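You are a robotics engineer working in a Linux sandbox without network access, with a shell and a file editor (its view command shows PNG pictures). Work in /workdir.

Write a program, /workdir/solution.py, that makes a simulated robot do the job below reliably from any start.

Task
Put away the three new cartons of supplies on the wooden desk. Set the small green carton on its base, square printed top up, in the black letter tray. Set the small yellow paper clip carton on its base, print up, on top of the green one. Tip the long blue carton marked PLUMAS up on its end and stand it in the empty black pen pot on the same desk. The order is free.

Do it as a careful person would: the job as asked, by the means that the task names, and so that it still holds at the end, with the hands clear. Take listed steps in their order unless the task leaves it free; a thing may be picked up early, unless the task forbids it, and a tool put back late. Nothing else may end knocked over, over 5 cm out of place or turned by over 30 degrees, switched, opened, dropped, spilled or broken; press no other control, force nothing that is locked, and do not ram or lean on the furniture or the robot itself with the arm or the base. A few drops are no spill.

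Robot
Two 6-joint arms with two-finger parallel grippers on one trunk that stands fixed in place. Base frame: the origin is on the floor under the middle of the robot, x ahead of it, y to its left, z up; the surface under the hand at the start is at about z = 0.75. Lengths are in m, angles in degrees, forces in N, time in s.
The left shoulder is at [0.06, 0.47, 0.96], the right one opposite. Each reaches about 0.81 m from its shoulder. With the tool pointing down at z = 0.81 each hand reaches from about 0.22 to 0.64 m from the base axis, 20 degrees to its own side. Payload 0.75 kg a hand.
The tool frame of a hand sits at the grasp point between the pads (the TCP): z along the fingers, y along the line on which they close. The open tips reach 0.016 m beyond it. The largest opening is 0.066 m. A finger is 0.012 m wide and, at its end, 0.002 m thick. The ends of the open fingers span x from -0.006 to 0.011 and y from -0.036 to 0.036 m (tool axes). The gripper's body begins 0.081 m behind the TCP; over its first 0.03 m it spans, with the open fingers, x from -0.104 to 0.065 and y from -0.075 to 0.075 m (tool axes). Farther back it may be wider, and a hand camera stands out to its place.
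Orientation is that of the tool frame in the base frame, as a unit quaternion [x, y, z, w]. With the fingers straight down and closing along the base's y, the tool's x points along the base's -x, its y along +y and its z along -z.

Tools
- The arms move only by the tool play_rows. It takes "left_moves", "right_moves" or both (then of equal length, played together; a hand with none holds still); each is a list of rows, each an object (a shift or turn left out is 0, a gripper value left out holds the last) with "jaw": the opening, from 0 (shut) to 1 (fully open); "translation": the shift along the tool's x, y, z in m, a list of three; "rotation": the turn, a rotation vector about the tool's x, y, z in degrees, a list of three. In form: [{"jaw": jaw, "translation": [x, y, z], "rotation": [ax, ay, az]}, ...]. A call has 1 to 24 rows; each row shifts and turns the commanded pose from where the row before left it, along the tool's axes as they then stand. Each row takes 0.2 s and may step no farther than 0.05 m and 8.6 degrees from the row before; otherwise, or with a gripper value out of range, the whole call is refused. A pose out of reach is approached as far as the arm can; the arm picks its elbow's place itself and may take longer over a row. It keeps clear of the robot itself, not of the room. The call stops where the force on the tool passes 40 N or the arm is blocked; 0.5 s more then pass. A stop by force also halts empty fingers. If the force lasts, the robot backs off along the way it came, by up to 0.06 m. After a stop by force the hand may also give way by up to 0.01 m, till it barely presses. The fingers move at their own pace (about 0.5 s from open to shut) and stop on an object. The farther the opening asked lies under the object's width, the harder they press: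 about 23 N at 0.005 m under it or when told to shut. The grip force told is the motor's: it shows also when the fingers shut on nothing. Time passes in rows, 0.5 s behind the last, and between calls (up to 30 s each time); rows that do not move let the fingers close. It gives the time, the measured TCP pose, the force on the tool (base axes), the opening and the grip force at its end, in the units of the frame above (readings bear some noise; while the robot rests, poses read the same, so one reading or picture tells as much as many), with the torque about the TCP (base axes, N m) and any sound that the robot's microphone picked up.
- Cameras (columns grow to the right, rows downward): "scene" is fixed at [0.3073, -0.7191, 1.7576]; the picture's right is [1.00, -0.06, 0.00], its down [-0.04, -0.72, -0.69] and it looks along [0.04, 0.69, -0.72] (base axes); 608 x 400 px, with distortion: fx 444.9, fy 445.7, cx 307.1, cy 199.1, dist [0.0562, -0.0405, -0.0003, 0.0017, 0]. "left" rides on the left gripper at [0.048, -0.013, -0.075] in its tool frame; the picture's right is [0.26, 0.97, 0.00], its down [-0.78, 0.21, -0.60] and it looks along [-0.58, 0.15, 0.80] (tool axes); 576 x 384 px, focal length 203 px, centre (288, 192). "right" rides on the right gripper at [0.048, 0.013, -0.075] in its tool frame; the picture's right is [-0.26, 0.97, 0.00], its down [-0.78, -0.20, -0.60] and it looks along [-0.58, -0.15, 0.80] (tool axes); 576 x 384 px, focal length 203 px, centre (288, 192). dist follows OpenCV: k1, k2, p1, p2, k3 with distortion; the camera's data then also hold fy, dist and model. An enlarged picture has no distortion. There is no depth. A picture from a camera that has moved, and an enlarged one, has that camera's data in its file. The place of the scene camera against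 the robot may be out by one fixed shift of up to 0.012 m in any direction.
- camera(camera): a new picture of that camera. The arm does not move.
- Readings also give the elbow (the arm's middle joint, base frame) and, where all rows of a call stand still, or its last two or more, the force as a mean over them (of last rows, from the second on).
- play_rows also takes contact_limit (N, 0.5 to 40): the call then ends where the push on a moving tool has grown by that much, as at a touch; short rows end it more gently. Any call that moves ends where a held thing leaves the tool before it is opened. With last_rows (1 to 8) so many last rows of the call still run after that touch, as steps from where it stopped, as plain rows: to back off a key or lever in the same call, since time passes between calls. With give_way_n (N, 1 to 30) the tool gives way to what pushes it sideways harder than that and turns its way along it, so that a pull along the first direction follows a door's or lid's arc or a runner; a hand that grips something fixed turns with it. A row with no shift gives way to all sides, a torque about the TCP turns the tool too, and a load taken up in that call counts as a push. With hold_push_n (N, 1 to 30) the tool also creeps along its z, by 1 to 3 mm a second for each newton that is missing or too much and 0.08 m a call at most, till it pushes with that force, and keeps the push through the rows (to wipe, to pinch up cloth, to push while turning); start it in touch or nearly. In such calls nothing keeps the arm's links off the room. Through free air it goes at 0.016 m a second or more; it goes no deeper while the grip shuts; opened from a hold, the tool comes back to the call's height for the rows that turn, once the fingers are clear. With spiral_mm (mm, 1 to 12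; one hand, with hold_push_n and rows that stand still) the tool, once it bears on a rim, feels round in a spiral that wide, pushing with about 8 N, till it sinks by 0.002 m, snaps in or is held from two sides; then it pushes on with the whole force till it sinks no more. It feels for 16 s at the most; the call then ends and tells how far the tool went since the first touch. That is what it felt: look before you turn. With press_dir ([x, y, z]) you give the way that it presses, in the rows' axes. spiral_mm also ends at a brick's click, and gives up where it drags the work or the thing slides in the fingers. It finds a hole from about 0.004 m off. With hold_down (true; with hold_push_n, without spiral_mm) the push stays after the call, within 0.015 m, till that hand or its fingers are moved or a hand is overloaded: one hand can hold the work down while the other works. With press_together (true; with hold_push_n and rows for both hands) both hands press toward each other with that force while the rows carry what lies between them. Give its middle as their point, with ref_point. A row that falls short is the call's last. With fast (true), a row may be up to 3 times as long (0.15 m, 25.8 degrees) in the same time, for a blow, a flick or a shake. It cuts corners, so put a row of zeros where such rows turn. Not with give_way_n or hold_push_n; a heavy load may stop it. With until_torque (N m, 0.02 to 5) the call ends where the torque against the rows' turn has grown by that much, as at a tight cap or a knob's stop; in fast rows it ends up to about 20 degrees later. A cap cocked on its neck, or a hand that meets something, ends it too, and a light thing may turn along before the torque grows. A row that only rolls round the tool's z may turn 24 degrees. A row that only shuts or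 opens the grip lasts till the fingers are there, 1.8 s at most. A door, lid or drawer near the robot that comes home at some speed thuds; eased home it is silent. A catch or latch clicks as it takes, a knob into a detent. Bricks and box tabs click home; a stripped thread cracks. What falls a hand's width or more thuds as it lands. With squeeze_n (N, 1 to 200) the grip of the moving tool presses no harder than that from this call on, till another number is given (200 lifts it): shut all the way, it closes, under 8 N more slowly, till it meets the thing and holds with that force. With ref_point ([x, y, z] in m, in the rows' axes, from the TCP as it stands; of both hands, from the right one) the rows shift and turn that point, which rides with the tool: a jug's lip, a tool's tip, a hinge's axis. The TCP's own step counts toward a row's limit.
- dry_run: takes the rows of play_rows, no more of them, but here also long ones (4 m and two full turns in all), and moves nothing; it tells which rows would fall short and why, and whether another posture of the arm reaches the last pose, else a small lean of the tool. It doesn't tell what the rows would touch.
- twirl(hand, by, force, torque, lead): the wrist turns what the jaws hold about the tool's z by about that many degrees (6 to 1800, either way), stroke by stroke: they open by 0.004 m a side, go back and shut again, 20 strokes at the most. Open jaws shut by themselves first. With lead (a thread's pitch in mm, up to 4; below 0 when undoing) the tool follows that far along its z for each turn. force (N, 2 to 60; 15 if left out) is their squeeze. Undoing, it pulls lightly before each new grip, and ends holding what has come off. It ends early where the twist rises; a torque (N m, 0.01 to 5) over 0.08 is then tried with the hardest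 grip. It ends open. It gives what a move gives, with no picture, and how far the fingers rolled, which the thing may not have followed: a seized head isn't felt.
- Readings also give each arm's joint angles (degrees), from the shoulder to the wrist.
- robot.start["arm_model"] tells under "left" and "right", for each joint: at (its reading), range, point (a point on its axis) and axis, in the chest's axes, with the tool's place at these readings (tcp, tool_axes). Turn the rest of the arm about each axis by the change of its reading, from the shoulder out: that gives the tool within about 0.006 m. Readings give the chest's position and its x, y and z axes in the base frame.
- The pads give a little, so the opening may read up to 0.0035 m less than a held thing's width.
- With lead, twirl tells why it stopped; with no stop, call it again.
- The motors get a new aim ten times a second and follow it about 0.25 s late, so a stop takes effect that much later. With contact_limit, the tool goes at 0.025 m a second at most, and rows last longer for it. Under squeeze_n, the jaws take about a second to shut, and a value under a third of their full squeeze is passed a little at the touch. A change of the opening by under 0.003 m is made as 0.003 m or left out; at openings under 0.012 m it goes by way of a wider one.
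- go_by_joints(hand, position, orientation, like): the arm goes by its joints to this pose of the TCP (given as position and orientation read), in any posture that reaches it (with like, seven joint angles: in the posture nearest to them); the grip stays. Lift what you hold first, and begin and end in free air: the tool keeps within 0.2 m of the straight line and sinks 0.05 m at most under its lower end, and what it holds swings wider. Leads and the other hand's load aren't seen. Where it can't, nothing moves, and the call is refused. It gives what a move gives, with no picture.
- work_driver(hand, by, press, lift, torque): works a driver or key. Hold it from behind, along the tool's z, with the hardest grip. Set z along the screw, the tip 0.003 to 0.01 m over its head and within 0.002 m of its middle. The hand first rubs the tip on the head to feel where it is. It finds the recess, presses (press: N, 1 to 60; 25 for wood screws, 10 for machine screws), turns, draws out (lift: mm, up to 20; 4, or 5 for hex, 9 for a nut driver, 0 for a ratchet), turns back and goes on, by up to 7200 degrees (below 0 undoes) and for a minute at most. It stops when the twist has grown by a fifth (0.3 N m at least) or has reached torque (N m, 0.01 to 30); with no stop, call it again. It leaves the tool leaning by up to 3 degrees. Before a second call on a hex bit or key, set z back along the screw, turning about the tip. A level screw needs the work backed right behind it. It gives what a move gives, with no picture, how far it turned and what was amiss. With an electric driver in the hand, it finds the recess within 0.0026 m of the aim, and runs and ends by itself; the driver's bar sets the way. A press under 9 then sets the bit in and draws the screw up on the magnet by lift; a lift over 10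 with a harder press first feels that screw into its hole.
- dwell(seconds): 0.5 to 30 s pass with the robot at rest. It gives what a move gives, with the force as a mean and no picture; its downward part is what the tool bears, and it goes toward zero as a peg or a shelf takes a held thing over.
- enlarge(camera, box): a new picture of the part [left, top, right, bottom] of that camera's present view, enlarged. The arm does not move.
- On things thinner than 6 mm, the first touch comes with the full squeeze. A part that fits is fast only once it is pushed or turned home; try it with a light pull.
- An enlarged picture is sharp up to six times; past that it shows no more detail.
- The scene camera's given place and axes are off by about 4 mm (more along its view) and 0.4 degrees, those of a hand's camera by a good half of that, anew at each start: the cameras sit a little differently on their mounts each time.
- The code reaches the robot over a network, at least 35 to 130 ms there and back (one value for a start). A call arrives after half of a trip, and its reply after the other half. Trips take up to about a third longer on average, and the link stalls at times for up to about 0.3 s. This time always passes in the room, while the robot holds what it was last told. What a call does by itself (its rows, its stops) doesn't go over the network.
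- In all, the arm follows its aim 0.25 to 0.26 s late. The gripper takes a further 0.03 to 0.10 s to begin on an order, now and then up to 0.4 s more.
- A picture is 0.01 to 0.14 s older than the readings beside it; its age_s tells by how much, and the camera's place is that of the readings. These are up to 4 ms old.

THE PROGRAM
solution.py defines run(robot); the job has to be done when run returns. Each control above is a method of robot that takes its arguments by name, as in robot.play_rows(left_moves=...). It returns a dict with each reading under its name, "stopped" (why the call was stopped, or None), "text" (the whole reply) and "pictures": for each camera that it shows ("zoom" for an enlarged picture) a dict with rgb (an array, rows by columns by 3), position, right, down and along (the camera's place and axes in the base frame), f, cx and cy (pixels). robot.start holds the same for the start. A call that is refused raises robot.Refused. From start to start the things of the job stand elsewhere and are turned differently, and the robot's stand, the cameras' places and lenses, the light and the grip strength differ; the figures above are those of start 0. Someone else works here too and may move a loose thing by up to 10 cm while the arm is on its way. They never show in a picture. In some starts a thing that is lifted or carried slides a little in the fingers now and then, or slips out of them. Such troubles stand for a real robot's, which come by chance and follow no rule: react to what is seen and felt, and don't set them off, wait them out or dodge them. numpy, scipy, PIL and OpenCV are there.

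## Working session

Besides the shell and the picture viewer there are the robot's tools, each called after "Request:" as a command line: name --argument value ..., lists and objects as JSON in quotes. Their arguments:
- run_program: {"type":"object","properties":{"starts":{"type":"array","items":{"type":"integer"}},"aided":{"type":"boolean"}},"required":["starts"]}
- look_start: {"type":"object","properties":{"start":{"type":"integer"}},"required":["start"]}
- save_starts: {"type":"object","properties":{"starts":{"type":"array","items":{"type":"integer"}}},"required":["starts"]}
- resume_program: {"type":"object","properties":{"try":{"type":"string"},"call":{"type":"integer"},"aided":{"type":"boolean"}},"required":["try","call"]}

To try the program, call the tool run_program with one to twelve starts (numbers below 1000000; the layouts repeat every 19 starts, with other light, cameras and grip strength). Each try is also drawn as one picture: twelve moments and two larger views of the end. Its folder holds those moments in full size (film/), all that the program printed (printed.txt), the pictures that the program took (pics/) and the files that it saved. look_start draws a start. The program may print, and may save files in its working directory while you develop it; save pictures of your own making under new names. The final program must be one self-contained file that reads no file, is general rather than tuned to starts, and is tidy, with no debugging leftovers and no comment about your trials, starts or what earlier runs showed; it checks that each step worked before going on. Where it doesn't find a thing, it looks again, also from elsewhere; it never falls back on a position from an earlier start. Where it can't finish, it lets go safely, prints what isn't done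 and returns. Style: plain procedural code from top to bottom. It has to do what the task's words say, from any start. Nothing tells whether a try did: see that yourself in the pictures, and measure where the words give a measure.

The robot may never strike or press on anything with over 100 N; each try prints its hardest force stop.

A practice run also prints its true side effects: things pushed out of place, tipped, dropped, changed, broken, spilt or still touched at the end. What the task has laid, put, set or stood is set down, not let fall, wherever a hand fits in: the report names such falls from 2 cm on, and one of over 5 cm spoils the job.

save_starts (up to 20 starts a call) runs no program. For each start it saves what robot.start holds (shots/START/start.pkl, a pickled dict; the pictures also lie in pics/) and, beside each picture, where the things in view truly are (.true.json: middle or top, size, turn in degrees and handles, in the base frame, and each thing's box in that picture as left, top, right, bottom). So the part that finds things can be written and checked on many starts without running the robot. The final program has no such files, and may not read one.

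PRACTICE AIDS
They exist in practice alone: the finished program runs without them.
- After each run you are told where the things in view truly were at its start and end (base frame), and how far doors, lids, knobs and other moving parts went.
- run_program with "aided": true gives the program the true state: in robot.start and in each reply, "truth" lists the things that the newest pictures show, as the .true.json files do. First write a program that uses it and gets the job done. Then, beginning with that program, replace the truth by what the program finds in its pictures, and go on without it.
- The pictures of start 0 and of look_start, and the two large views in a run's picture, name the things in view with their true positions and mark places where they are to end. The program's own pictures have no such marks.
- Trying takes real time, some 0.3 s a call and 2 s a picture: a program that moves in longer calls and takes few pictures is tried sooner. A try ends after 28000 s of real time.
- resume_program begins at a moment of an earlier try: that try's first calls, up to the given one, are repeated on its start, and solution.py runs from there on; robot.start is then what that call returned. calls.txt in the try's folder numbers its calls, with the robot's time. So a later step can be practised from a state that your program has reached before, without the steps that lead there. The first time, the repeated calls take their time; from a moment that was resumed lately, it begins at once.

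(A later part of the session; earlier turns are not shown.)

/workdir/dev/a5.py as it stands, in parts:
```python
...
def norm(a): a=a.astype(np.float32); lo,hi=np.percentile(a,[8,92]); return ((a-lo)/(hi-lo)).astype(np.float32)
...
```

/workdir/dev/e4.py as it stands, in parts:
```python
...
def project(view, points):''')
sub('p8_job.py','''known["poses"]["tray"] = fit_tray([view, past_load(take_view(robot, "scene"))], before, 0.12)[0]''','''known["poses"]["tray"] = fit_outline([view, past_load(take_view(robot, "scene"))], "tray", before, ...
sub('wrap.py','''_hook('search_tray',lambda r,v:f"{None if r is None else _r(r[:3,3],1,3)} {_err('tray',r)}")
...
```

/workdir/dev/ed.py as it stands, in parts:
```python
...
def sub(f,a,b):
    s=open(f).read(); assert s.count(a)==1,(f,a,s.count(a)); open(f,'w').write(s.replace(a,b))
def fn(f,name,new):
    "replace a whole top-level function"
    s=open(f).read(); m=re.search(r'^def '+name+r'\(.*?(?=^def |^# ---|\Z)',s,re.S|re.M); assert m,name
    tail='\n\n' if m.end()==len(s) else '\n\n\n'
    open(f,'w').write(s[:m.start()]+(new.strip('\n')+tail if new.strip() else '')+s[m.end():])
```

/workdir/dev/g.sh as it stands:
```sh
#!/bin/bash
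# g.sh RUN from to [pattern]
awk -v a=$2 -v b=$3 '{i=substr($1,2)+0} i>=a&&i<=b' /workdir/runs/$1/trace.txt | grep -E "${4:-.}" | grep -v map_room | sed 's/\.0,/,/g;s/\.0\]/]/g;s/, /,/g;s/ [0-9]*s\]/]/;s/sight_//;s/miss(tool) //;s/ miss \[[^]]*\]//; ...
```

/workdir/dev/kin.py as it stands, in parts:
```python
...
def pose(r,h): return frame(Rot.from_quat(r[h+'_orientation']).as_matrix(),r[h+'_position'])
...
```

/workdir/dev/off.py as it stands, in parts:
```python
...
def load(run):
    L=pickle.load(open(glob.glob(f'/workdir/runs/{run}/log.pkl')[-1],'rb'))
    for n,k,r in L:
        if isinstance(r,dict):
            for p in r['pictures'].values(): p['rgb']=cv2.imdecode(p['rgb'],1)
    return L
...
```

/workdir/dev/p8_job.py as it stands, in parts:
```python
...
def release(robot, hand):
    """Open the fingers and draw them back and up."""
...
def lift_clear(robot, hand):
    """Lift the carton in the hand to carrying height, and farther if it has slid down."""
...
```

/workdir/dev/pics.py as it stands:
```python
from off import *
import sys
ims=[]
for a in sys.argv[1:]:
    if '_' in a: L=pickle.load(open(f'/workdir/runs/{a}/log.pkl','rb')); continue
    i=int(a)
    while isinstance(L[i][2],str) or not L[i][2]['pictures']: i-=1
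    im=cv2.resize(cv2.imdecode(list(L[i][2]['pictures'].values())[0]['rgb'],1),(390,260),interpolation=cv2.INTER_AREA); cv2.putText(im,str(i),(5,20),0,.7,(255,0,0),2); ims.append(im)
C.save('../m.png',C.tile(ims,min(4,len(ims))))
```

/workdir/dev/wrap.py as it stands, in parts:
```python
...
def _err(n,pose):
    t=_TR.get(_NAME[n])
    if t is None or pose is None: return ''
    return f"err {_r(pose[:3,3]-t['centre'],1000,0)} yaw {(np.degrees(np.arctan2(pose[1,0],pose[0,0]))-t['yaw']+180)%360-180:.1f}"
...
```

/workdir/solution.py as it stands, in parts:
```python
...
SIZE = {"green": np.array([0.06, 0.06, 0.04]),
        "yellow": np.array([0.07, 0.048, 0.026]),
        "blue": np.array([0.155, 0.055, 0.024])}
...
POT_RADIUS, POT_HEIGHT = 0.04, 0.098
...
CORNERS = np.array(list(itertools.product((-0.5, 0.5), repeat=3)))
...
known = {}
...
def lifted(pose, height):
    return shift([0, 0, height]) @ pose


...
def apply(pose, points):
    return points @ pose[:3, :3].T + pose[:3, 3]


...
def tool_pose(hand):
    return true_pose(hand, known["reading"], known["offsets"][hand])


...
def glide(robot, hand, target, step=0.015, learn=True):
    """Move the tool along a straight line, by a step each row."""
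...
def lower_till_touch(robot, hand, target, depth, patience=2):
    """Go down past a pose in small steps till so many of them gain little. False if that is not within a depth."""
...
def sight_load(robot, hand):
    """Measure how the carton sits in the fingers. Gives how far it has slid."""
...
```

```bash
cd /workdir/dev; cat p7*.py p8*.py; cat wrap.py
```

```text
# ---------------------------------------------------------------- planning

def levelled(name):
    """A carton's pose, set level about its upper face if it is as nearly so as that face can tell."""
    pose = known["poses"][name]
    normal, _, _, kind = upper_face(pose)
    top = shift(normal * SIZE[name] / 2)
    flat = frame(resting(name, pose)[:3, :3], (pose @ top)[:3, 3]) @ np.linalg.inv(top)
    return flat if apart(pose, flat)[1] < (0.07 if kind == TOP else 0.15) else pose


def grasps_for(name):
    """Poses of the tool in the carton's frame from which it can be taken as it lies, and a cost for each."""
    pose, grasps, costs = known["poses"][name], [], []
    axis = np.argmax(abs(pose[2, :3]))
    down = -np.sign(pose[2, axis]) * np.eye(3)[axis]
    for across in np.vstack([np.eye(3), -np.eye(3)]):
        if across[axis] or abs(across) @ SIZE[name] > OPENING - 0.005:
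            continue
        for along, tilt, lean in itertools.product((-0.042, 0, 0.042) if name == "blue" else (0,),
                                                   np.radians(range(-56, 57, 8)),
                                                   np.radians((0,) if name == "green" else (0, -10, 10))):
            deeper = np.clip(SIZE[name][axis] / 2 - 0.0105 - 0.003 * abs(tilt), 0, 0.007) - 0.02 * abs(lean)
            grasp = (frame(np.column_stack([np.cross(across, down), across, down]), [along, 0, 0] + deeper * down)
                     @ turn(0, lean) @ turn(1, tilt) @ shift(-PAD))
            eye = (grasp @ known["mount"]["right"])[:3, 3] + down * SIZE[name] / 2 - [along, 0, 0]
            grasps.append(grasp)
            tries = sum(short_of(np.dot(apart(grasp, tried), [10, 1]), 0.8) for tried in known["tried"][name])
            costs.append(12 * short_of(-eye @ down / np.linalg.norm(eye), 0.6) + 57 * abs(lean) + 8 * max(tries - 1, 0))
    return np.array(grasps), np.array(costs)


def goals_for(name):
    """Poses in which a carton is put away, and a cost for each."""
    place, angles = known["poses"][DESTINATION[name]], np.radians(np.arange(0, 360, 15))
    if name == "green":
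        spots = np.mgrid[-0.05:0.06:0.025, -0.08:0.09:0.04, 0:1].reshape(3, -1).T
        goals = lifted(place, FLOOR - DESK + SIZE[name][2] / 2) @ shift(spots)[:, None] @ turn(2, angles)
        return goals.reshape(-1, 4, 4), np.repeat(((spots / [0.03, 0.05, 1]) ** 2).sum(1), len(angles))
    if name == "yellow":
        goals = lifted(levelled("green"), (SIZE["green"][2] + SIZE[name][2]) / 2) @ turn(2, angles)
        return goals, 3 * abs(np.sin(2 * angles))
    on_end = turn(2, angles)[:, None] @ turn(1, np.radians([90, -90]))
    return (lifted(place, FLOOR - DESK + SIZE[name][0] / 2) @ on_end).reshape(-1, 4, 4), np.zeros(2 * len(angles))


def spare_goals(name, pose):
    """Poses on bare desk from which a carton is easily taken again, and a cost for each."""
    cells = desk_cells(CELL, DESK)[::3, ::3]
    room = np.min([known["bare"][::3, ::3]] + [distance_to(other, cells) for other in known["poses"] if other != name], 0)
    place = known["poses"].get(DESTINATION[name], pose)[:3, 3]
    shoulder = min(SHOULDER.values(), key=lambda shoulder: np.linalg.norm(shoulder - place))
    costs = (200 * short_of(room, SIZE[name][0] / 2 + 0.03) + 10 * short_of(room, 0.15)
             + 5 * np.linalg.norm(cells - pose[:3, 3], axis=2)
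             + 25 * abs(np.linalg.norm((cells - shoulder)[..., :2], axis=2) - 0.42)).ravel()
    chosen, yaws = np.argsort(costs)[:6], turn(2, np.radians(np.arange(0, 360, 30)))
    # A carton that cannot be turned print up in one go gets there by way of standing on its end.
    stances = [(np.eye(4), 0), (frame(resting(name, pose)[:3, :3]), 60)]
    if name != "blue":
        stances += [(turn(1, np.pi / 2), 20), (turn(1, -np.pi / 2), 20)]
    goals = [shift(cells.reshape(-1, 3)[chosen])[:, None] @ yaws @ resting(name, stance, 0) for stance, _ in stances]
    return np.reshape(goals, (-1, 4, 4)), np.repeat([costs[chosen] + extra for _, extra in stances], len(yaws))


def way_down(name, goals, grasp):
    """For each pose of a carton, the tool's poses at carrying height over it and down at it."""
    heights = np.maximum(CARRY_HEIGHT - goals[:, 2, 3] + abs(goals[:, 2, :3]) @ SIZE[name] / 2, 0.04)
    return np.stack([shift(np.outer(heights, [0, 0, 1])) @ goals @ grasp, goals @ grasp], 1)


def plan_way_out(hand):
    """The tool's pose that best draws the carton in the hand out from under the robot's plate."""
    tool, offsets = lifted(tool_pose(hand), 0.003), np.arange(0.005, 0.15, 0.015)[:, None, None] * CIRCLE[::3]
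    ways = np.array([[nudged(tool, [0, 0, share * angle], share * offset) for share in (0.25, 0.5, 0.75, 1)]
                     for angle in np.radians(range(-80, 81, 20)) for offset in offsets.reshape(-1, 3)])
    swept = load_of(hand) @ ways[..., :3, :3].swapaxes(2, 3) + ways[..., None, :3, 3]
    gaps = np.min([from_clutter(swept)] + [distance_to(name, swept) for name in known["poses"]], 0)
    costs = (best_postures(hand, ways)[0] + 100 * np.linalg.norm(swept[:, -1] - swept[:, 0], axis=2).mean(1)
             + 150 * short_of(outside_plate(swept[:, -1]).min(1), 0.025) + 30 * short_of(gaps.min(2), 0.025).mean(1))
    return ways[np.argmin(costs), -1]


def lifted_off(hand, name, pose):
    """A carton's pose at carrying height and, unless it is on its end, a little nearer to the shoulder."""
    nearer = (SHOULDER[hand] - pose[:3, 3]) * [0.035, 0.035, 0] * (abs(pose[2, 0]) < 0.9)
    return shift(nearer) @ way_down(name, pose[None], np.eye(4))[0, 0]


def ways_in(hand, name, grasps):
    """For each grasp, the tool's poses in front of a carton, at it and lifted with it."""
    pose = levelled(name)
    return np.stack([pose @ grasps @ shift([0, 0, -0.085]), pose @ grasps, lifted_off(hand, name, pose) @ grasps], -3)


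def plan_move(name, goals, goal_costs):
    """The cheapest hand and grasp to bring a carton to one of some poses, after their cost."""
    grasps, grasp_costs = grasps_for(name)
    best = (np.inf, None, None)
    for hand in SIDE:
        pick_costs, postures = best_postures(hand, ways_in(hand, name, grasps), name)
        for i in np.argsort(pick_costs + grasp_costs):
            if pick_costs[i] + grasp_costs[i] > min(best[0], TOO_COSTLY):
                break
            costs, ends = best_postures(hand, way_down(name, goals, grasps[i]), name)
            cost = pick_costs[i] + grasp_costs[i] + np.nanmin(
                np.r_[costs + goal_costs + 0.4 * abs(ends - postures[i]).sum(1), np.inf])
            if cost < best[0]:
                best = (cost, hand, grasps[i])
    return best


def plan_pick_up(name):
    """The hand and grasp for a carton, and whether they take it all the way or only to a better place on the desk."""
    cost, hand, grasp = plan_move(name, *goals_for(name))
    if cost > TOO_COSTLY / 2 and (cost > TOO_COSTLY or name not in known["shifted"]):
        spare_cost, spare_hand, spare_grasp = plan_move(name, *spare_goals(name, known["poses"][name]))
        if spare_cost < min(cost - 30, 1.5 * TOO_COSTLY):
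            return spare_hand, spare_grasp, False
    if cost > 1.5 * TOO_COSTLY:
        raise Trouble(f"neither hand can move the {name} carton safely")
    return hand, grasp, True


def plan_set_down(hand, name, choices):
    """The tool's pose that puts the carton in the hand into the best of some poses."""
    passes = way_down(name, choices[0], np.linalg.inv(known["held"][hand][1]))
    costs, postures = best_postures(hand, passes, name)
    best = np.argmin(costs + choices[1] + 0.8 * np.nan_to_num(abs(postures - posture(hand))).sum(1))
    if costs[best] > TOO_COSTLY:
        raise Trouble(f"the {name} carton cannot be set down there as it is held")
    return passes[best, 1]


# ---------------------------------------------------------------- the job

def close_in(robot, hand, name, grasp):
    """Bring the open fingers down beside a carton, looking at each step. False if it has been moved meanwhile."""
    upright = abs((levelled(name) @ grasp)[2, 2])
    entry = (abs(levelled(name)[2, :3]) @ SIZE[name] / 2 + 0.008) / upright
    clearance = (OPENING - abs(grasp[:3, 1]) @ SIZE[name]) / 2
    back = entry + 0.016
    for count in range(10):
        glide(robot, hand, levelled(name) @ grasp @ shift([0, 0, -back]), step=0.01)
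        if sight_carton(robot, hand, name) > 0.015:
            glide(robot, hand, tool_pose(hand) @ shift([0, 0, back - 0.085]))
            return False
        miss = np.linalg.inv(levelled(name) @ grasp) @ tool_pose(hand)
        if abs(miss[1, 3]) > clearance - 0.0015 and back > 0:
            back = back - 0.004 if back > entry + 0.005 else entry + 0.016
        elif back > 0:
            back = entry - 0.006 if back > entry else 0
        elif np.linalg.norm(miss[:3, 3]) < (0.006 if count < 4 else 0.012):
            return True
    raise Trouble(f"the fingers do not get round the {name} carton")


def pick_up(robot, name):
    """Take a carton and lift it. Gives the hand, and whether the grasp suits the carton's destination."""
    for _ in range(7):
        hand, grasp, direct = plan_pick_up(name)
        if len(known["sightings"][hand]) < 3:
            study(robot, hand, name)
            continue
        travel_to_best(robot, hand, [ways_in(hand, name, grasp)], handled=name)
        if sight_carton(robot, hand, name, calibrate=True) > 0.03:
            continue
        known["tried"][name].append(grasp)
        if close_in(robot, hand, name, grasp):
            known["held"][hand] = name, np.linalg.inv(tool_pose(hand)) @ known["poses"].pop(name)
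            known["placed_by"].pop(name, None)
            set_jaw(robot, hand, 0, SQUEEZE[name])
            sight_load(robot, hand)
            lift_clear(robot, hand)
            if box_distance(PAD, known["held"][hand][1], SIZE[name]) < -0.004:
                return hand, direct
            # It hangs by its edge, so it is put back and taken anew.
            lowest = apply(tool_pose(hand), load_of(hand))[:, 2].min()
            glide(robot, hand, lifted(tool_pose(hand), DESK + 0.012 - lowest), step=0.01)
            let_go(robot, hand)
    raise Trouble(f"the {name} carton cannot be got into a safe grip")


def carry_over(robot, hand, name, choices):
    """Carry the carton to above the best of some poses. Gives that pose."""
    for _ in range(3):
        in_tool = known["held"][hand][1]
        goal = plan_set_down(hand, name, choices) @ in_tool
        travel_to_best(robot, hand, way_down(name, goal[None], np.linalg.inv(in_tool)), handled=name)
        if sight_load(robot, hand) < 0.008:
            return goal
    raise Trouble(f"the {name} carton keeps sliding in the fingers")


def carry_to_destination(robot, hand, name):
    """Carry the carton to above its destination as that now stands. Gives the pose in which to set it down."""
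    for _ in range(5):
        if name != "green" and sight_destination(robot, hand, name) > 0.04:
            continue
        goal = carry_over(robot, hand, name, goals_for(name))
        if name != "green" or sight_tray(robot, hand) < 0.025:
            return goal
    raise Trouble(f"the place for the {name} carton does not stay where it is seen")


def release(robot, hand):
    """Open the fingers and draw them back and up."""
    set_jaw(robot, hand, 1, min(SQUEEZE.values()))
    if hand in known["held"]:
        name, in_tool = known["held"].pop(hand)
        known["poses"][name] = tool_pose(hand) @ in_tool
    if tool_pose(hand)[2, 3] < CARRY_HEIGHT + 0.05:
        glide(robot, hand, lifted(tool_pose(hand) @ shift([0, 0, -0.06]), 0.045), step=0.012)


def set_down(robot, hand, name, goal):
    """Lower the carton into a pose till it bears, and let go. If it bears too early or not at all, lift it again."""
    for height in (POT_HEIGHT + 0.006, POT_HEIGHT - 0.024, 0.02) if name == "blue" else (0.02,):
        target = lifted(goal, height) @ np.linalg.inv(known["held"][hand][1])
        glide(robot, hand, target, step=0.01)
        if tool_pose(hand)[2, 3] > target[2, 3] + 0.011:
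            break
        if name != "blue" or height > 0.05 or abs(goal[2, 0]) < 0.9:
            sight_load(robot, hand)
    else:
        if lower_till_touch(robot, hand, goal @ np.linalg.inv(known["held"][hand][1]), 0.016):
            release(robot, hand)
            return
    lift_clear(robot, hand)


def is_put_away(name):
    """Whether a carton has been set down and, as last seen, stands as the task asks."""
    if name not in known["placed_by"] or name not in known["poses"] or DESTINATION[name] not in known["poses"]:
        return False
    pose, place = known["poses"][name], known["poses"][DESTINATION[name]]
    aside, above = np.linalg.norm((pose - place)[:2, 3]), pose[2, 3] - FLOOR
    if name == "green":
        return pose[2, 2] > 0.99 and outside_tray(pose[:3, 3]) < -0.03 and abs(above - SIZE[name][2] / 2) < 0.012
    if name == "yellow":
        return pose[2, 2] > 0.99 and aside < 0.014 and abs(above - SIZE["green"][2] - SIZE[name][2] / 2) < 0.012
    return abs(pose[2, 0]) > 0.93 and aside < 0.03 and abs(above - SIZE[name][0] / 2) < 0.015


def move_carton(robot, name):
    """Take a carton to its place, or else to where it is easier to take."""
    hand, direct = pick_up(robot, name)
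    if not direct:
        known["shifted"].add(name)
        set_aside(robot, hand)
        return
    for _ in range(3):
        set_down(robot, hand, name, carry_to_destination(robot, hand, name))
        if hand not in known["held"]:
            known["placed_by"][name] = hand
            sight_carton(robot, hand, name)
            if name == "green":
                sight_tray(robot, hand)
            break
    if not is_put_away(name):
        raise Trouble(f"the {name} carton does not stand as it should")


def put_away(robot, name):
    """Have several goes at a carton."""
    for _ in range(5):
        look_around(robot, [name, DESTINATION[name]])
        if is_put_away(name) or (name == "yellow" and not is_put_away("green")):
            return
        attempt(move_carton, robot, name)
        free_hands(robot)


def set_aside(robot, hand):
    """Set the carton in the hand down on bare desk."""
    name, in_tool = known["held"][hand]
    set_down(robot, hand, name, carry_over(robot, hand, name, spare_goals(name, tool_pose(hand) @ in_tool)))


def set_aside_by_feel(robot, hand):
    """Set the carton in the hand down on bare desk without seeing it."""
    name, in_tool = known["held"][hand]
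    target = plan_set_down(hand, name, spare_goals(name, tool_pose(hand) @ in_tool))
    travel_to_best(robot, hand, way_down(name, (target @ in_tool)[None], np.linalg.inv(in_tool)), handled=name)
    glide(robot, hand, lifted(target, 0.05))
    let_go(robot, hand)


def let_go(robot, hand):
    """Lower what is held, right where it is, till it bears, and let go."""
    lower_till_touch(robot, hand, tool_pose(hand), tool_pose(hand)[2, 3] - DESK, patience=3)
    release(robot, hand)


def lift_clear(robot, hand):
    """Lift the carton in the hand to carrying height, and farther if it has slid down."""
    points = apply(tool_pose(hand), load_of(hand))
    if outside_plate(points).min() < 0.018 and points[:, 2].min() < PLATE_MIDDLE[2]:
        glide(robot, hand, plan_way_out(hand), step=0.008)
    for _ in range(2):
        name, in_tool = known["held"][hand]
        glide(robot, hand, lifted_off(hand, name, tool_pose(hand) @ in_tool) @ np.linalg.inv(in_tool))
        if sight_load(robot, hand) < 0.015:
            return


def attempt(step, robot, *arguments):
    """Do a step, and print why if it does not work."""
    try:
        step(robot, *arguments)
    except (Trouble, robot.Refused) as trouble:
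        print(f"Trouble: {trouble}.")


def free_hands(robot):
    """Set down whatever is still held and bring both hands, open, up out of the way."""
    for hand in SIDE:
        for step in (lift_clear, set_aside, lift_clear, set_aside_by_feel, let_go):
            if holds(hand):
                attempt(step, robot, hand)
        known["held"].pop(hand, None)
        if tool_pose(hand)[2, 3] < CARRY_HEIGHT - 0.03 or known["reading"][hand + "_width"] < OPENING - 0.003:
            attempt(release, robot, hand)
        rest = lookout_pose(hand, *LOOKOUTS[0])
        if apart(tool_pose(hand), rest)[0] > 0.04:
            attempt(travel_to_best, robot, hand, [[rest]])


def inspect(robot, name):
    """Look once more at a carton that has been put away."""
    look_at_carton(robot, known["placed_by"][name], name)
    sight_carton(robot, known["placed_by"][name], name)


def begin(robot):
    start, chest = robot.start, np.array(robot.start["chest axes"]).T
    known.update(reading=start, lens=start["pictures"], poses={}, held={}, placed_by={}, shifted=set(),
                 tried={name: [] for name in SIZE},
                 stand=frame(chest, start["chest position"] - chest @ [0, 0, SHOULDER["left"][2]]),
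                 room=np.ones(GRID_SHAPE), desk=np.ones(GRID_SHAPE[:2]), bumps=[], scene_shift=np.zeros(3),
                 mount={}, offsets={}, sightings={}, lag={}, aim={}, aim_unsure=set(SIDE))
    for hand in SIDE:
        known["mount"][hand] = np.linalg.inv(read_pose(hand, start)) @ eye_of(start["pictures"][hand])
        known["offsets"][hand], known["lag"][hand] = np.zeros(6), np.zeros((2, 6))
        known["aim"][hand], known["sightings"][hand] = read_joints(hand, start), []
    known["views"] = [view_from(camera, picture) for camera, picture in start["pictures"].items()]


def run(robot):
    begin(robot)
    attempt(survey, robot)
    for _ in range(3):
        for name in SIZE:
            attempt(put_away, robot, name)
            free_hands(robot)
        for name in list(known["placed_by"])[:-1]:
            if name != "green" and is_put_away(name):
                attempt(inspect, robot, name)
                free_hands(robot)
        if all(is_put_away(name) for name in SIZE):
            return
    for name in SIZE:
        if not is_put_away(name):
            print(f"Not done: the {name} carton is not put away.")



# ======================= development wrapper (not part of the final program)
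import pickle as _pickle, time as _time, traceback as _tb
_NAME={'green':'eyelet box','yellow':'paper clip box','blue':'pen box','tray':'letter tray','pot':'pen pot','monitor':'print computer'}
_LOG=[]; _TR={}; _OUT=[]
def _say(*a): _OUT.append(f"[{len(_LOG)-1} {known['reading']['t']:.0f}s] "+' '.join(str(x) for x in a))
def _r(a,k=1,d=1): return np.round(np.asarray(a,float)*k,d).tolist()
def _strip(r):
    r=dict(r); r['pictures']={k:dict(p,rgb=cv2.imencode('.png',p['rgb'],[cv2.IMWRITE_PNG_COMPRESSION,1])[1]) for k,p in (r.get('pictures') or {}).items()}; return r
class _Rec:
    def __init__(s,robot):
        s.r=robot; s.start=robot.start; s.Refused=robot.Refused; _LOG.append(('start',{},_strip(robot.start)))
        for t in robot.start.get('truth') or []: _TR[t['name']]=t
    def __getattr__(s,n):
        def f(**k):
            try: r=getattr(s.r,n)(**k)
            except s.Refused as e: _LOG.append((n,k,str(e))); _say('REFUSED',n,e); raise
            _LOG.append((n,k,_strip(r)))
            for t in r.get('truth') or []: _TR[t['name']]=t
            if r.get('stopped'): _say('STOP',n,r['stopped'])
            return r
        return f
def _err(n,pose):
    t=_TR.get(_NAME[n])
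    if t is None or pose is None: return ''
    return f"err {_r(pose[:3,3]-t['centre'],1000,0)} yaw {(np.degrees(np.arctan2(pose[1,0],pose[0,0]))-t['yaw']+180)%360-180:.1f}"
def _hook(name,after):
    f=globals()[name]
    def g(*a,**k):
        t0=_time.process_time()
        try: r=f(*a,**k)
        except Trouble as e: _say(name,'TROUBLE',e); raise
        try: m=after(r,*a,**k)
        except Exception as e: m='hook '+repr(e)
        dt=_time.process_time()-t0
        if m is not None: _say(name,m,f'({dt:.1f}s)' if dt>1 else '')
        return r
    globals()[name]=g
def _tilt(T): return round(float(np.degrees(np.arccos(np.clip(abs(T[2,:3]).max(),-1,1)))),1)
_LK=[0]; _B=[0]
def _fc(r,v,n,p,s):
    if s[-1]==.001: _B[0]=max(_B[0],round(float(r[1]),2))
def _bf(r,*a): _LK[0]=_B[0]; _B[0]=0
def _rc(r,*a): _LK[0]=round(float(r.max()),2)
_hook('fit_carton',_fc); _hook('best_fit',_bf); _hook('rim_contrast',_rc)
_hook('spot',lambda r,robot,view,n:f"{view['camera']} {n} {'-' if r is None else _r(r[:3,3],1,3)} {_err(n,r)} lk {_LK[0]}")
_hook('search_outline',lambda r,v,c,*a:f"{c.__name__[:-9]} {r[1]:.2f} {_r(r[0][:2,3],1,2)} {_err(c.__name__[:-9],r[0])}")
_hook('fit_outline',lambda r,v,n,near,reach:f"{r[1]:.2f} moved {apart(near,r[0])[0]*1000:.0f} {_err('tray',r[0])}" if reach>.05 or reach==0 else None)
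_hook('sight_carton',lambda r,robot,h,n,calibrate=False:f"{h} {n} moved {r*1000:.1f} lk {_LK[0]} tilt {_tilt(known['poses'][n])} z {known['poses'][n][2,3]:.4f} {_err(n,known['poses'][n])}"+(f" off {_r(np.degrees(known['offsets'][h]))}" if calibrate else ''))
_hook('sight_load',lambda r,robot,h:f"slid {r*1000:.1f} lk {_LK[0]} w {known['reading'][h+'_width']*1000:.1f} F {known['reading'][h+'_grip_force']} pad {_r(apply(np.linalg.inv(known['held'][h][1]),PAD),1000)} tilt {_tilt(tool_pose(h)@known['held'][h][1])} {_err(known['held'][h][0],tool_pose(h)@known['held'][h][1])}")
_hook('sight_destination',lambda r,robot,h,n:f"moved {r*1000:.1f} {_err(DESTINATION[n],known['poses'][DESTINATION[n]])}")
_hook('glide',lambda r,robot,h,T,**k:f"miss(tool) {_r((np.linalg.inv(T)@tool_pose(h))[:3,3],1000)} dz {(tool_pose(h)-T)[2,3]*1000:.1f} ang {np.degrees(apart(T,tool_pose(h))[1]):.1f} F {_r(known['reading'][h+'_contact_force'],1,0)}")
_hook('travel',lambda r,robot,h,q:f"{h} {_r(np.degrees(q),1,0)} miss {_r(np.degrees(posture(h)-q))} at {_r(tool_pose(h)[:3,3],1,2)}")
_hook('plan_move',lambda r,n,*a:f"{n} cost {r[0]:.1f} {r[1]} "+('' if r[2] is None else f"z {_r(r[2][:3,2],1,2)} x {_r(r[2][:3,0],1,2)}"))
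_hook('lower_till_touch',lambda r,robot,h,T,d,**k:f"{r} at {(tool_pose(h)-T)[2,3]*1000:.1f}")
_hook('map_room',lambda r:'')
_hook('put_away',lambda r,robot,n:f'{n} {r}')
_run=run
def run(robot,save=True):
    try: _run(_Rec(robot))
    except Exception: print(_tb.format_exc()[-700:]); _OUT.append(_tb.format_exc())
    if save:
        _pickle.dump(_LOG,open('log.pkl','wb')); open('trace.txt','w').write('\n'.join(_OUT)+'\n')
```

```bash
cd /workdir/dev; ls ../runs | tail -8; ./g.sh 014_start7 262 300; cat audit.py | head -50
```

```text
013_start0
013_start12
013_start16
013_start7
014_start0
014_start12
014_start16
014_start7
[262] travel left [17,37,79,-2,87,-4] at [0.46,0.35,0.84] 
[263] carton left blue moved 1.0 lk 0.99 tilt 0.3 z 0.7621 err [-9,-3,0] yaw -0.3
[264] glide [-0.2,0.7,2.5] dz -2.3 ang 0.6 F [3,-2,5] 
[265] carton left blue moved 0.8 lk 0.98 tilt 0.3 z 0.7627 err [-9,-3,1] yaw -0.4 
[266] glide [0.7,-2.9,2.9] dz -2.4 ang 0.6 F [4,-1,5] 
[267] carton left blue moved 0.4 lk 0.98 tilt 0.3 z 0.7631 err [-9,-3,1] yaw -0.4 
[268] glide [-0.1,-0,2.4] dz -2.2 ang 0.4 F [4,-1,5] 
[269] carton left blue moved 0.5 lk 0.98 tilt 0.3 z 0.7629 err [-8,-3,1] yaw -0.5 
[271] load slid 3.7 lk 0.98 w 53.5 F 18.2 pad [-40.9,0.1,-2.3] tilt 1.9 err [-9,-3,0] yaw 0.3 
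[272] glide [-0.4,-0.4,1.3] dz -1.4 ang 0.4 F [1,-1,-10] 
[273] load slid 0.2 lk 0.97 w 53.5 F 19.3 pad [-40.9,0.2,-2.2] tilt 1.9 err [-9,-3,0] yaw -0.1 
[275] travel left [4,30,77,-20,40,32] at [0.66,0.47,0.93] 
[276] destination moved 12.5 err [-8,-5,-49] yaw -9.0 
[278] travel left [17,43,58,-64,35,73] at [0.76,0.37,0.99] 
[279] load slid 0.4 lk 0.96 w 53.5 F 18.1 pad [-40.9,0.2,-2.1] tilt 2.0 err [-8,-4,3] yaw 20.6 
[280] glide [-0.3,-3.6,0.9] dz -0.2 ang 1.1 F [22,-7,-4] 
[281] load slid 0.1 lk 0.96 w 53.5 F 18.2 pad [-40.9,0.2,-2.1] tilt 1.0 err [-7,-5,5] yaw -30.0 
[282] glide [11.3,-5,2.6] dz -11.4 ang 1.4 F [0,0,3] 
[283] load slid 12.8 lk 0.96 w 53.6 F 19.7 pad [-39.1,0.1,-2.5] tilt 7.2 err [-7,-5,4] yaw 1.1 
[284] glide [9,-2.8,0.6] dz -8.8 ang 1.3 F [2,1,4] 
[285] glide [-0.2,2,0.4] dz 0.2 ang 0.3 F [-15,5,10] 
[286] glide [-3.2,0.8,0] dz 3.0 ang 0.2 F [-16,6,11] 
[287] glide [-6.2,0.3,-0.1] dz 5.9 ang 0.7 F [-4,2,10] 
[287] lower_till_touch True at 3.9 
[289] glide [3.8,0.3,1.8] dz -4.1 ang 0.9 F [19,-6,-8] 
[290] carton left blue moved 12.3 lk 0.98 tilt 0.6 z 0.8351 err [-7,-5,4] yaw -17.7 
[292] travel left [5,-37,106,0,90,-0] at [0.28,0.45,1.16] 
[292] put_away blue None (7.3s)
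[294] travel right [15,43,56,0,81,-0] at [0.58,-0.33,0.88] 
[295] carton right yellow moved 2.5 lk 0.96 tilt 0.2 z 0.8083 err [3,-2,1] yaw -1.1 
[297] travel right [5,-37,106,0,90,-0] at [0.28,-0.45,1.16] 
import sys,glob,pickle,numpy as np
N={'eyelet box':'G','paper clip box':'Y','pen box':'B'}
for d in sorted(glob.glob(f'/workdir/runs/{sys.argv[1]}/log.pkl')):
    L=pickle.load(open(d,'rb')); last={}; o=[]; held=None
    for i,(n,k,r) in enumerate(L):
        if isinstance(r,str): continue
        mv=[(h[:-6],v) for h,v in k.items() if h.endswith('_moves')]; jaw=mv[0][1][0].get('jaw') if mv else None
        T={t['name']:t for t in r.get('truth') or []}
        if jaw==0: held=min((m for m in N if m in last),key=lambda m:np.linalg.norm(np.subtract(last[m]['centre'],r[mv[0][0]+'_position'])))
        for m,t in T.items():
            if m in last and 'key' not in m and 'centre' in t:
                dd=np.round(np.subtract(t['centre'],last[m]['centre'])*1000).astype(int); dt=t.get('tilt',0)-last[m].get('tilt',0)
                if m==held and jaw is not None and (abs(dd).max()>1 or abs(dt)>3): o.append(f"{i}:{'grip' if jaw==0 else 'rel'} {N[m]} {dd.tolist()} t{dt}")
                elif m!=held and (abs(dd).max()>1 or abs(dt)>2): o.append(f"{i}:{N.get(m,m)} {dd.tolist()} t{dt}")
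            last[m]=t
        if jaw==1: held=None
        if r.get('stopped'): o.append(f"{i}:STOP {last[held]['centre'] if held else ''} t{last[held].get('tilt') if held else ''}")
    print(d.split('/')[3],' | '.join(o).replace(', ',','))
```

```bash
cd /workdir/dev; python3 - <<'E'
import pickle,numpy as np
L=pickle.load(open('/workdir/runs/014_start7/log.pkl','rb'))
for i in range(274,292):
    n,k,r=L[i]
    T={t['name']:t for t in r.get('truth') or []}
    print(i,n,len(k.get('left_moves',[])),r['left_joint angles'],[ (m,T[m]['centre'],T[m].get('tilt')) for m in ('pen box','pen pot') if m in T])
E
python3 pics.py 014_start7 279 281 283 290
```

```text
274 play_rows 10 [10.4, 30.9, 0.0, 84.0, -12.9, 61.3, 10.0] [('pen box', [0.51, 0.429, 0.839], 29), ('pen pot', [0.769, 0.37, 0.799], 0)]
275 play_rows 10 [4.0, 32.1, 0.0, 75.8, -21.1, 38.4, 29.9] [('pen box', [0.651, 0.472, 0.883], 60), ('pen pot', [0.769, 0.37, 0.799], 0)]Traceback (most recent call last):
  File "<stdin>", line 6, in <module>
KeyError: 'left_joint angles'
```

View /workdir/m.png

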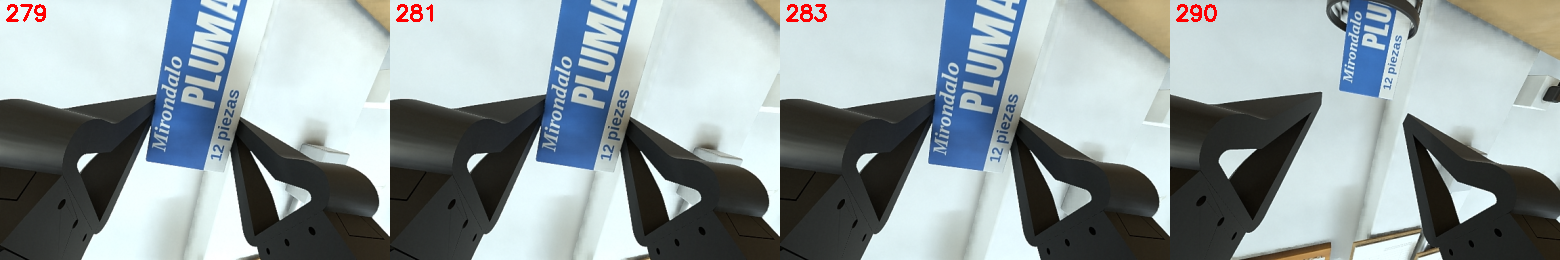

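```bash
cd /workdir/dev; python3 - <<'E'
import pickle,numpy as np
L=pickle.load(open('/workdir/runs/014_start7/log.pkl','rb'))
for i in range(277,292):
    n,k,r=L[i]
    T={t['name']:t for t in r.get('truth') or []}
    print(i,n,len(k.get('left_moves',[])),r.get('left_joint angles'),[ (T[m]['centre'],T[m].get('tilt')) for m in ('pen box','pen pot') if m in T])
E
python3 audit.py '01[0-2]_*' | cut -c1-400
```

```text
277 play_rows 12 [-16.6, 33.9, 0.0, 76.7, -46.4, 11.5, 56.7] [([0.699, 0.69, 0.92], 84), ([0.769, 0.37, 0.799], 0)]
278 play_rows 14 [16.8, 44.7, 0.0, 56.9, -62.7, 32.6, 69.6] [([0.767, 0.371, 0.935], 89), ([0.769, 0.37, 0.799], 0)]
279 camera 0 None [([0.767, 0.371, 0.935], 89), ([0.769, 0.37, 0.799], 0)]
280 play_rows 2 [17.1, 45.0, 0.0, 58.0, -66.7, 30.7, 74.4] [([0.77, 0.366, 0.931], 90), ([0.769, 0.37, 0.799], 0)]
281 camera 0 None [([0.77, 0.366, 0.93], 90), ([0.769, 0.37, 0.799], 0)]
282 play_rows 5 [17.2, 47.3, 0.0, 61.5, -74.5, 28.8, 83.5] [([0.763, 0.362, 0.892], 83), ([0.765, 0.358, 0.799], 0)]
283 camera 0 None [([0.763, 0.362, 0.892], 83), ([0.765, 0.358, 0.799], 0)]
284 play_rows 6 [17.7, 52.6, 0.0, 66.2, -101.1, 30.1, 109.3] [([0.765, 0.367, 0.839], 89), ([0.765, 0.361, 0.799], 0)]
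285 play_rows 3 [17.4, 53.9, 0.0, 65.9, -103.9, 31.1, 112.6] [([0.767, 0.372, 0.832], 89), ([0.767, 0.366, 0.799], 0)]
286 play_rows 2 [17.5, 54.1, 0.0, 65.7, -104.6, 31.3, 112.9] [([0.768, 0.372, 0.832], 89), ([0.767, 0.366, 0.799], 0)]
287 play_rows 3 [17.5, 54.4, 0.0, 65.5, -105.6, 31.4, 113.6] [([0.768, 0.371, 0.832], 89), ([0.767, 0.366, 0.799], 0)]
288 play_rows 2 [17.6, 55.2, 0.0, 65.5, -105.2, 31.4, 113.6] [([0.767, 0.372, 0.831], 90), ([0.767, 0.366, 0.799], 0)]
289 play_rows 9 [21.4, 40.4, 0.0, 81.6, -102.5, 34.6, 113.0] [([0.767, 0.372, 0.831], 90), ([0.767, 0.366, 0.799], 0)]
290 camera 0 None [([0.767, 0.372, 0.831], 90), ([0.767, 0.366, 0.799], 0)]
291 play_rows 22 [-5.2, 3.0, 0.0, 128.3, -43.5, 78.9, 49.9] [([0.767, 0.372, 0.831], 90), ([0.767, 0.366, 0.799], 0)]
010_start19 
010_start20 118:rel B [-1,-7,-32] t-23 | 150:rel B [2,-2,0] t-2
010_start22 42:grip G [-2,-1,0] t0 | 64:Y [5,57,0] t0 | 65:Y [0,4,0] t0 | 144:clipboard [-17,202,60] t0
010_start24 
010_start25 50:G [-1,-2,0] t0 | 52:G [-2,-1,0] t0 | 52:letter tray [-2,-2,0] t0 | 65:grip Y [2,-1,0] t0 | 93:B [9,64,0] t0
010_start26 49:rel G [0,0,-9] t-2
010_start27 30:G [-2,1,0] t0 | 32:grip G [3,-2,0] t0 | 102:STOP [0.401,0.792,0.953] t94 | 104:STOP [0.405,0.77,1.003] t85 | 106:STOP [0.415,0.739,1.039] t79 | 110:rel B [114,-2,-362] t15 | 111:B [-45,-361,-649] t-4 | 156:computer mouse [-1,2,0] t0 | 242:computer mouse [-1,5,1] t1 | 285:computer mouse [0,2,0] t-1 | 328:computer mouse [-1,2,0] t0 | 371:computer mouse [0,2,0] t0 | 414:computer mouse 
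010_start28 85:rel Y [0,0,-7] t-2
010_start29 40:STOP [0.243,-0.296,0.77] t0 | 90:grip Y [-2,0,0] t0 | 92:STOP [0.349,-0.43,0.763] t0 | 149:grip B [3,0,0] t0 | 173:rel B [3,0,0] t-2
010_start30 38:STOP [0.376,-0.242,0.77] t0 | 58:grip G [-2,-2,0] t0 | 117:grip B [2,0,0] t0
011_start22 39:G [-31,-53,0] t0 | 40:G [-7,-13,0] t0 | 41:G [-7,-11,0] t0 | 56:STOP [0.229,-0.261,0.77] t0 | 152:STOP [0.519,0.402,0.762] t0 | 175:STOP [0.51,0.404,0.762] t0
011_start23 31:G [-10,-65,0] t0
011_start27 43:clipboard [-148,137,60] t0 | 71:G [-22,48,0] t0
011_start30 41:STOP [0.38,-0.238,0.77] t0
011_start31 34:clipboard [-173,104,60] t0 | 44:clipboard [173,-104,-60] t0 | 138:STOP [0.072,0.639,0.802] t31 | 140:pen pot [2,28,0] t0 | 144:clipboard [-173,104,60] t0 | 192:clipboard [173,-104,-60] t0
011_start36 64:G [-61,59,0] t0
012_start31 15:clipboard [-173,104,60] t0 | 115:print computer [-2,0,0] t0 | 116:print computer [-2,-2,0] t0 | 117:print computer cord [1,-8,2] t0
012_start32 31:G [36,-36,0] t0
012_start33 107:STOP [0.598,0.373,0.762] t0 | 131:STOP [0.575,0.396,0.762] t0
012_start34 30:G [-12,-16,0] t0 | 31:G [-13,-19,0] t0 | 32:G [-10,-14,0] t0 | 90:rel Y [-1,2,2] t2
012_start35 31:G [-27,-48,0] t0 | 71:grip Y [2,1,0] t0
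012_start37 36:G [-5,-45,0] t0 | 37:G [-1,-7,0] t0
012_start39 50:STOP [0.708,-0.375,0.896] t1 | 143:grip B [2,-1,0] t0
012_start40 61:Y [-76,-35,0] t0 | 123:rel B [2,1,0] t-1
```

```bash
cd /workdir/dev; cat ed.py; mkdir -p bak3; cp p[0-9]_*.py bak3/; python3 - <<'E'
from ed import *
fn('p8_job.py','set_down','''def line_up(robot, hand, pose):
    """Bring the carton in the hand to a pose, till its lower corners stand right over their places."""
    name = known["held"][hand][0]
    corners = CORNERS[CORNERS @ pose[2, :3] < 0] * SIZE[name]
    for _ in range(4):
        glide(robot, hand, pose @ np.linalg.inv(known["held"][hand][1]), step=0.006)
        sight_load(robot, hand)
        misses = apply(tool_pose(hand) @ known["held"][hand][1] - pose, corners)
        if np.linalg.norm(misses[:, :2], axis=1).max() < 0.0035:
            return


def set_down(robot, hand, name, goal):
    """Lower the carton into a pose till it bears, and let go. If it bears too early or not at all, lift it again."""
    into_pot = name == "blue" and abs(goal[2, 0]) > 0.9
    if into_pot:
        line_up(robot, hand, lifted(goal, POT_HEIGHT + 0.008))
    for height in (POT_HEIGHT - 0.024, 0.02) if into_pot else (0.02,):
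        target = lifted(goal, height) @ np.linalg.inv(known["held"][hand][1])
        glide(robot, hand, target, step=0.006 if height > 0.05 else 0.01)
        if tool_pose(hand)[2, 3] > target[2, 3] + 0.011:
            break
        if not into_pot or height > 0.05:
            sight_load(robot, hand)
    else:
        if lower_till_touch(robot, hand, goal @ np.linalg.inv(known["held"][hand][1]), 0.016):
            release(robot, hand)
            return
    lift_clear(robot, hand)
''')
sub('wrap.py',"{_err(known['held'][h][0],tool_pose(h)@known['held'][h][1])}\")","{_err(known['held'][h][0],tool_pose(h)@known['held'][h][1])}\"+_foot(h))")
sub('wrap.py',"_LK=[0]; _B=[0]","""_LK=[0]; _B=[0]
def _foot(h):
    n,T=known['held'][h]; T=tool_pose(h)@T
    if n!='blue' or abs(T[2,0])<.9 or 'pot' not in known['poses']: return ''
    c=apply(T,CORNERS[CORNERS@T[2,:3]<0]*SIZE[n])-known['poses']['pot'][:3,3]
    return f" FOOT r {np.linalg.norm(c[:,:2],axis=1).max()*1000:.1f} z {c[:,2].min()*1000:.0f}"
""".rstrip())
E
python3 build.py wrap.py; python3 -c "import ast;ast.parse(open('/workdir/solution.py').read())"; grep -n "def line_up" -A32 p8_job.py | tail -5
```

```text
import re
def sub(f,a,b):
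    s=open(f).read(); assert s.count(a)==1,(f,a,s.count(a)); open(f,'w').write(s.replace(a,b))
def fn(f,name,new):
    "replace a whole top-level function"
    s=open(f).read(); m=re.search(r'^def '+name+r'\(.*?(?=^def |^# ---|\Z)',s,re.S|re.M); assert m,name
    tail='\n\n' if m.end()==len(s) else '\n\n\n'
    open(f,'w').write(s[:m.start()]+(new.strip('\n')+tail if new.strip() else '')+s[m.end():])
111-    lift_clear(robot, hand)
112-
113-
114-def is_put_away(name):
115-    """Whether a carton has been set down and, as last seen, stands as the task asks."""
```

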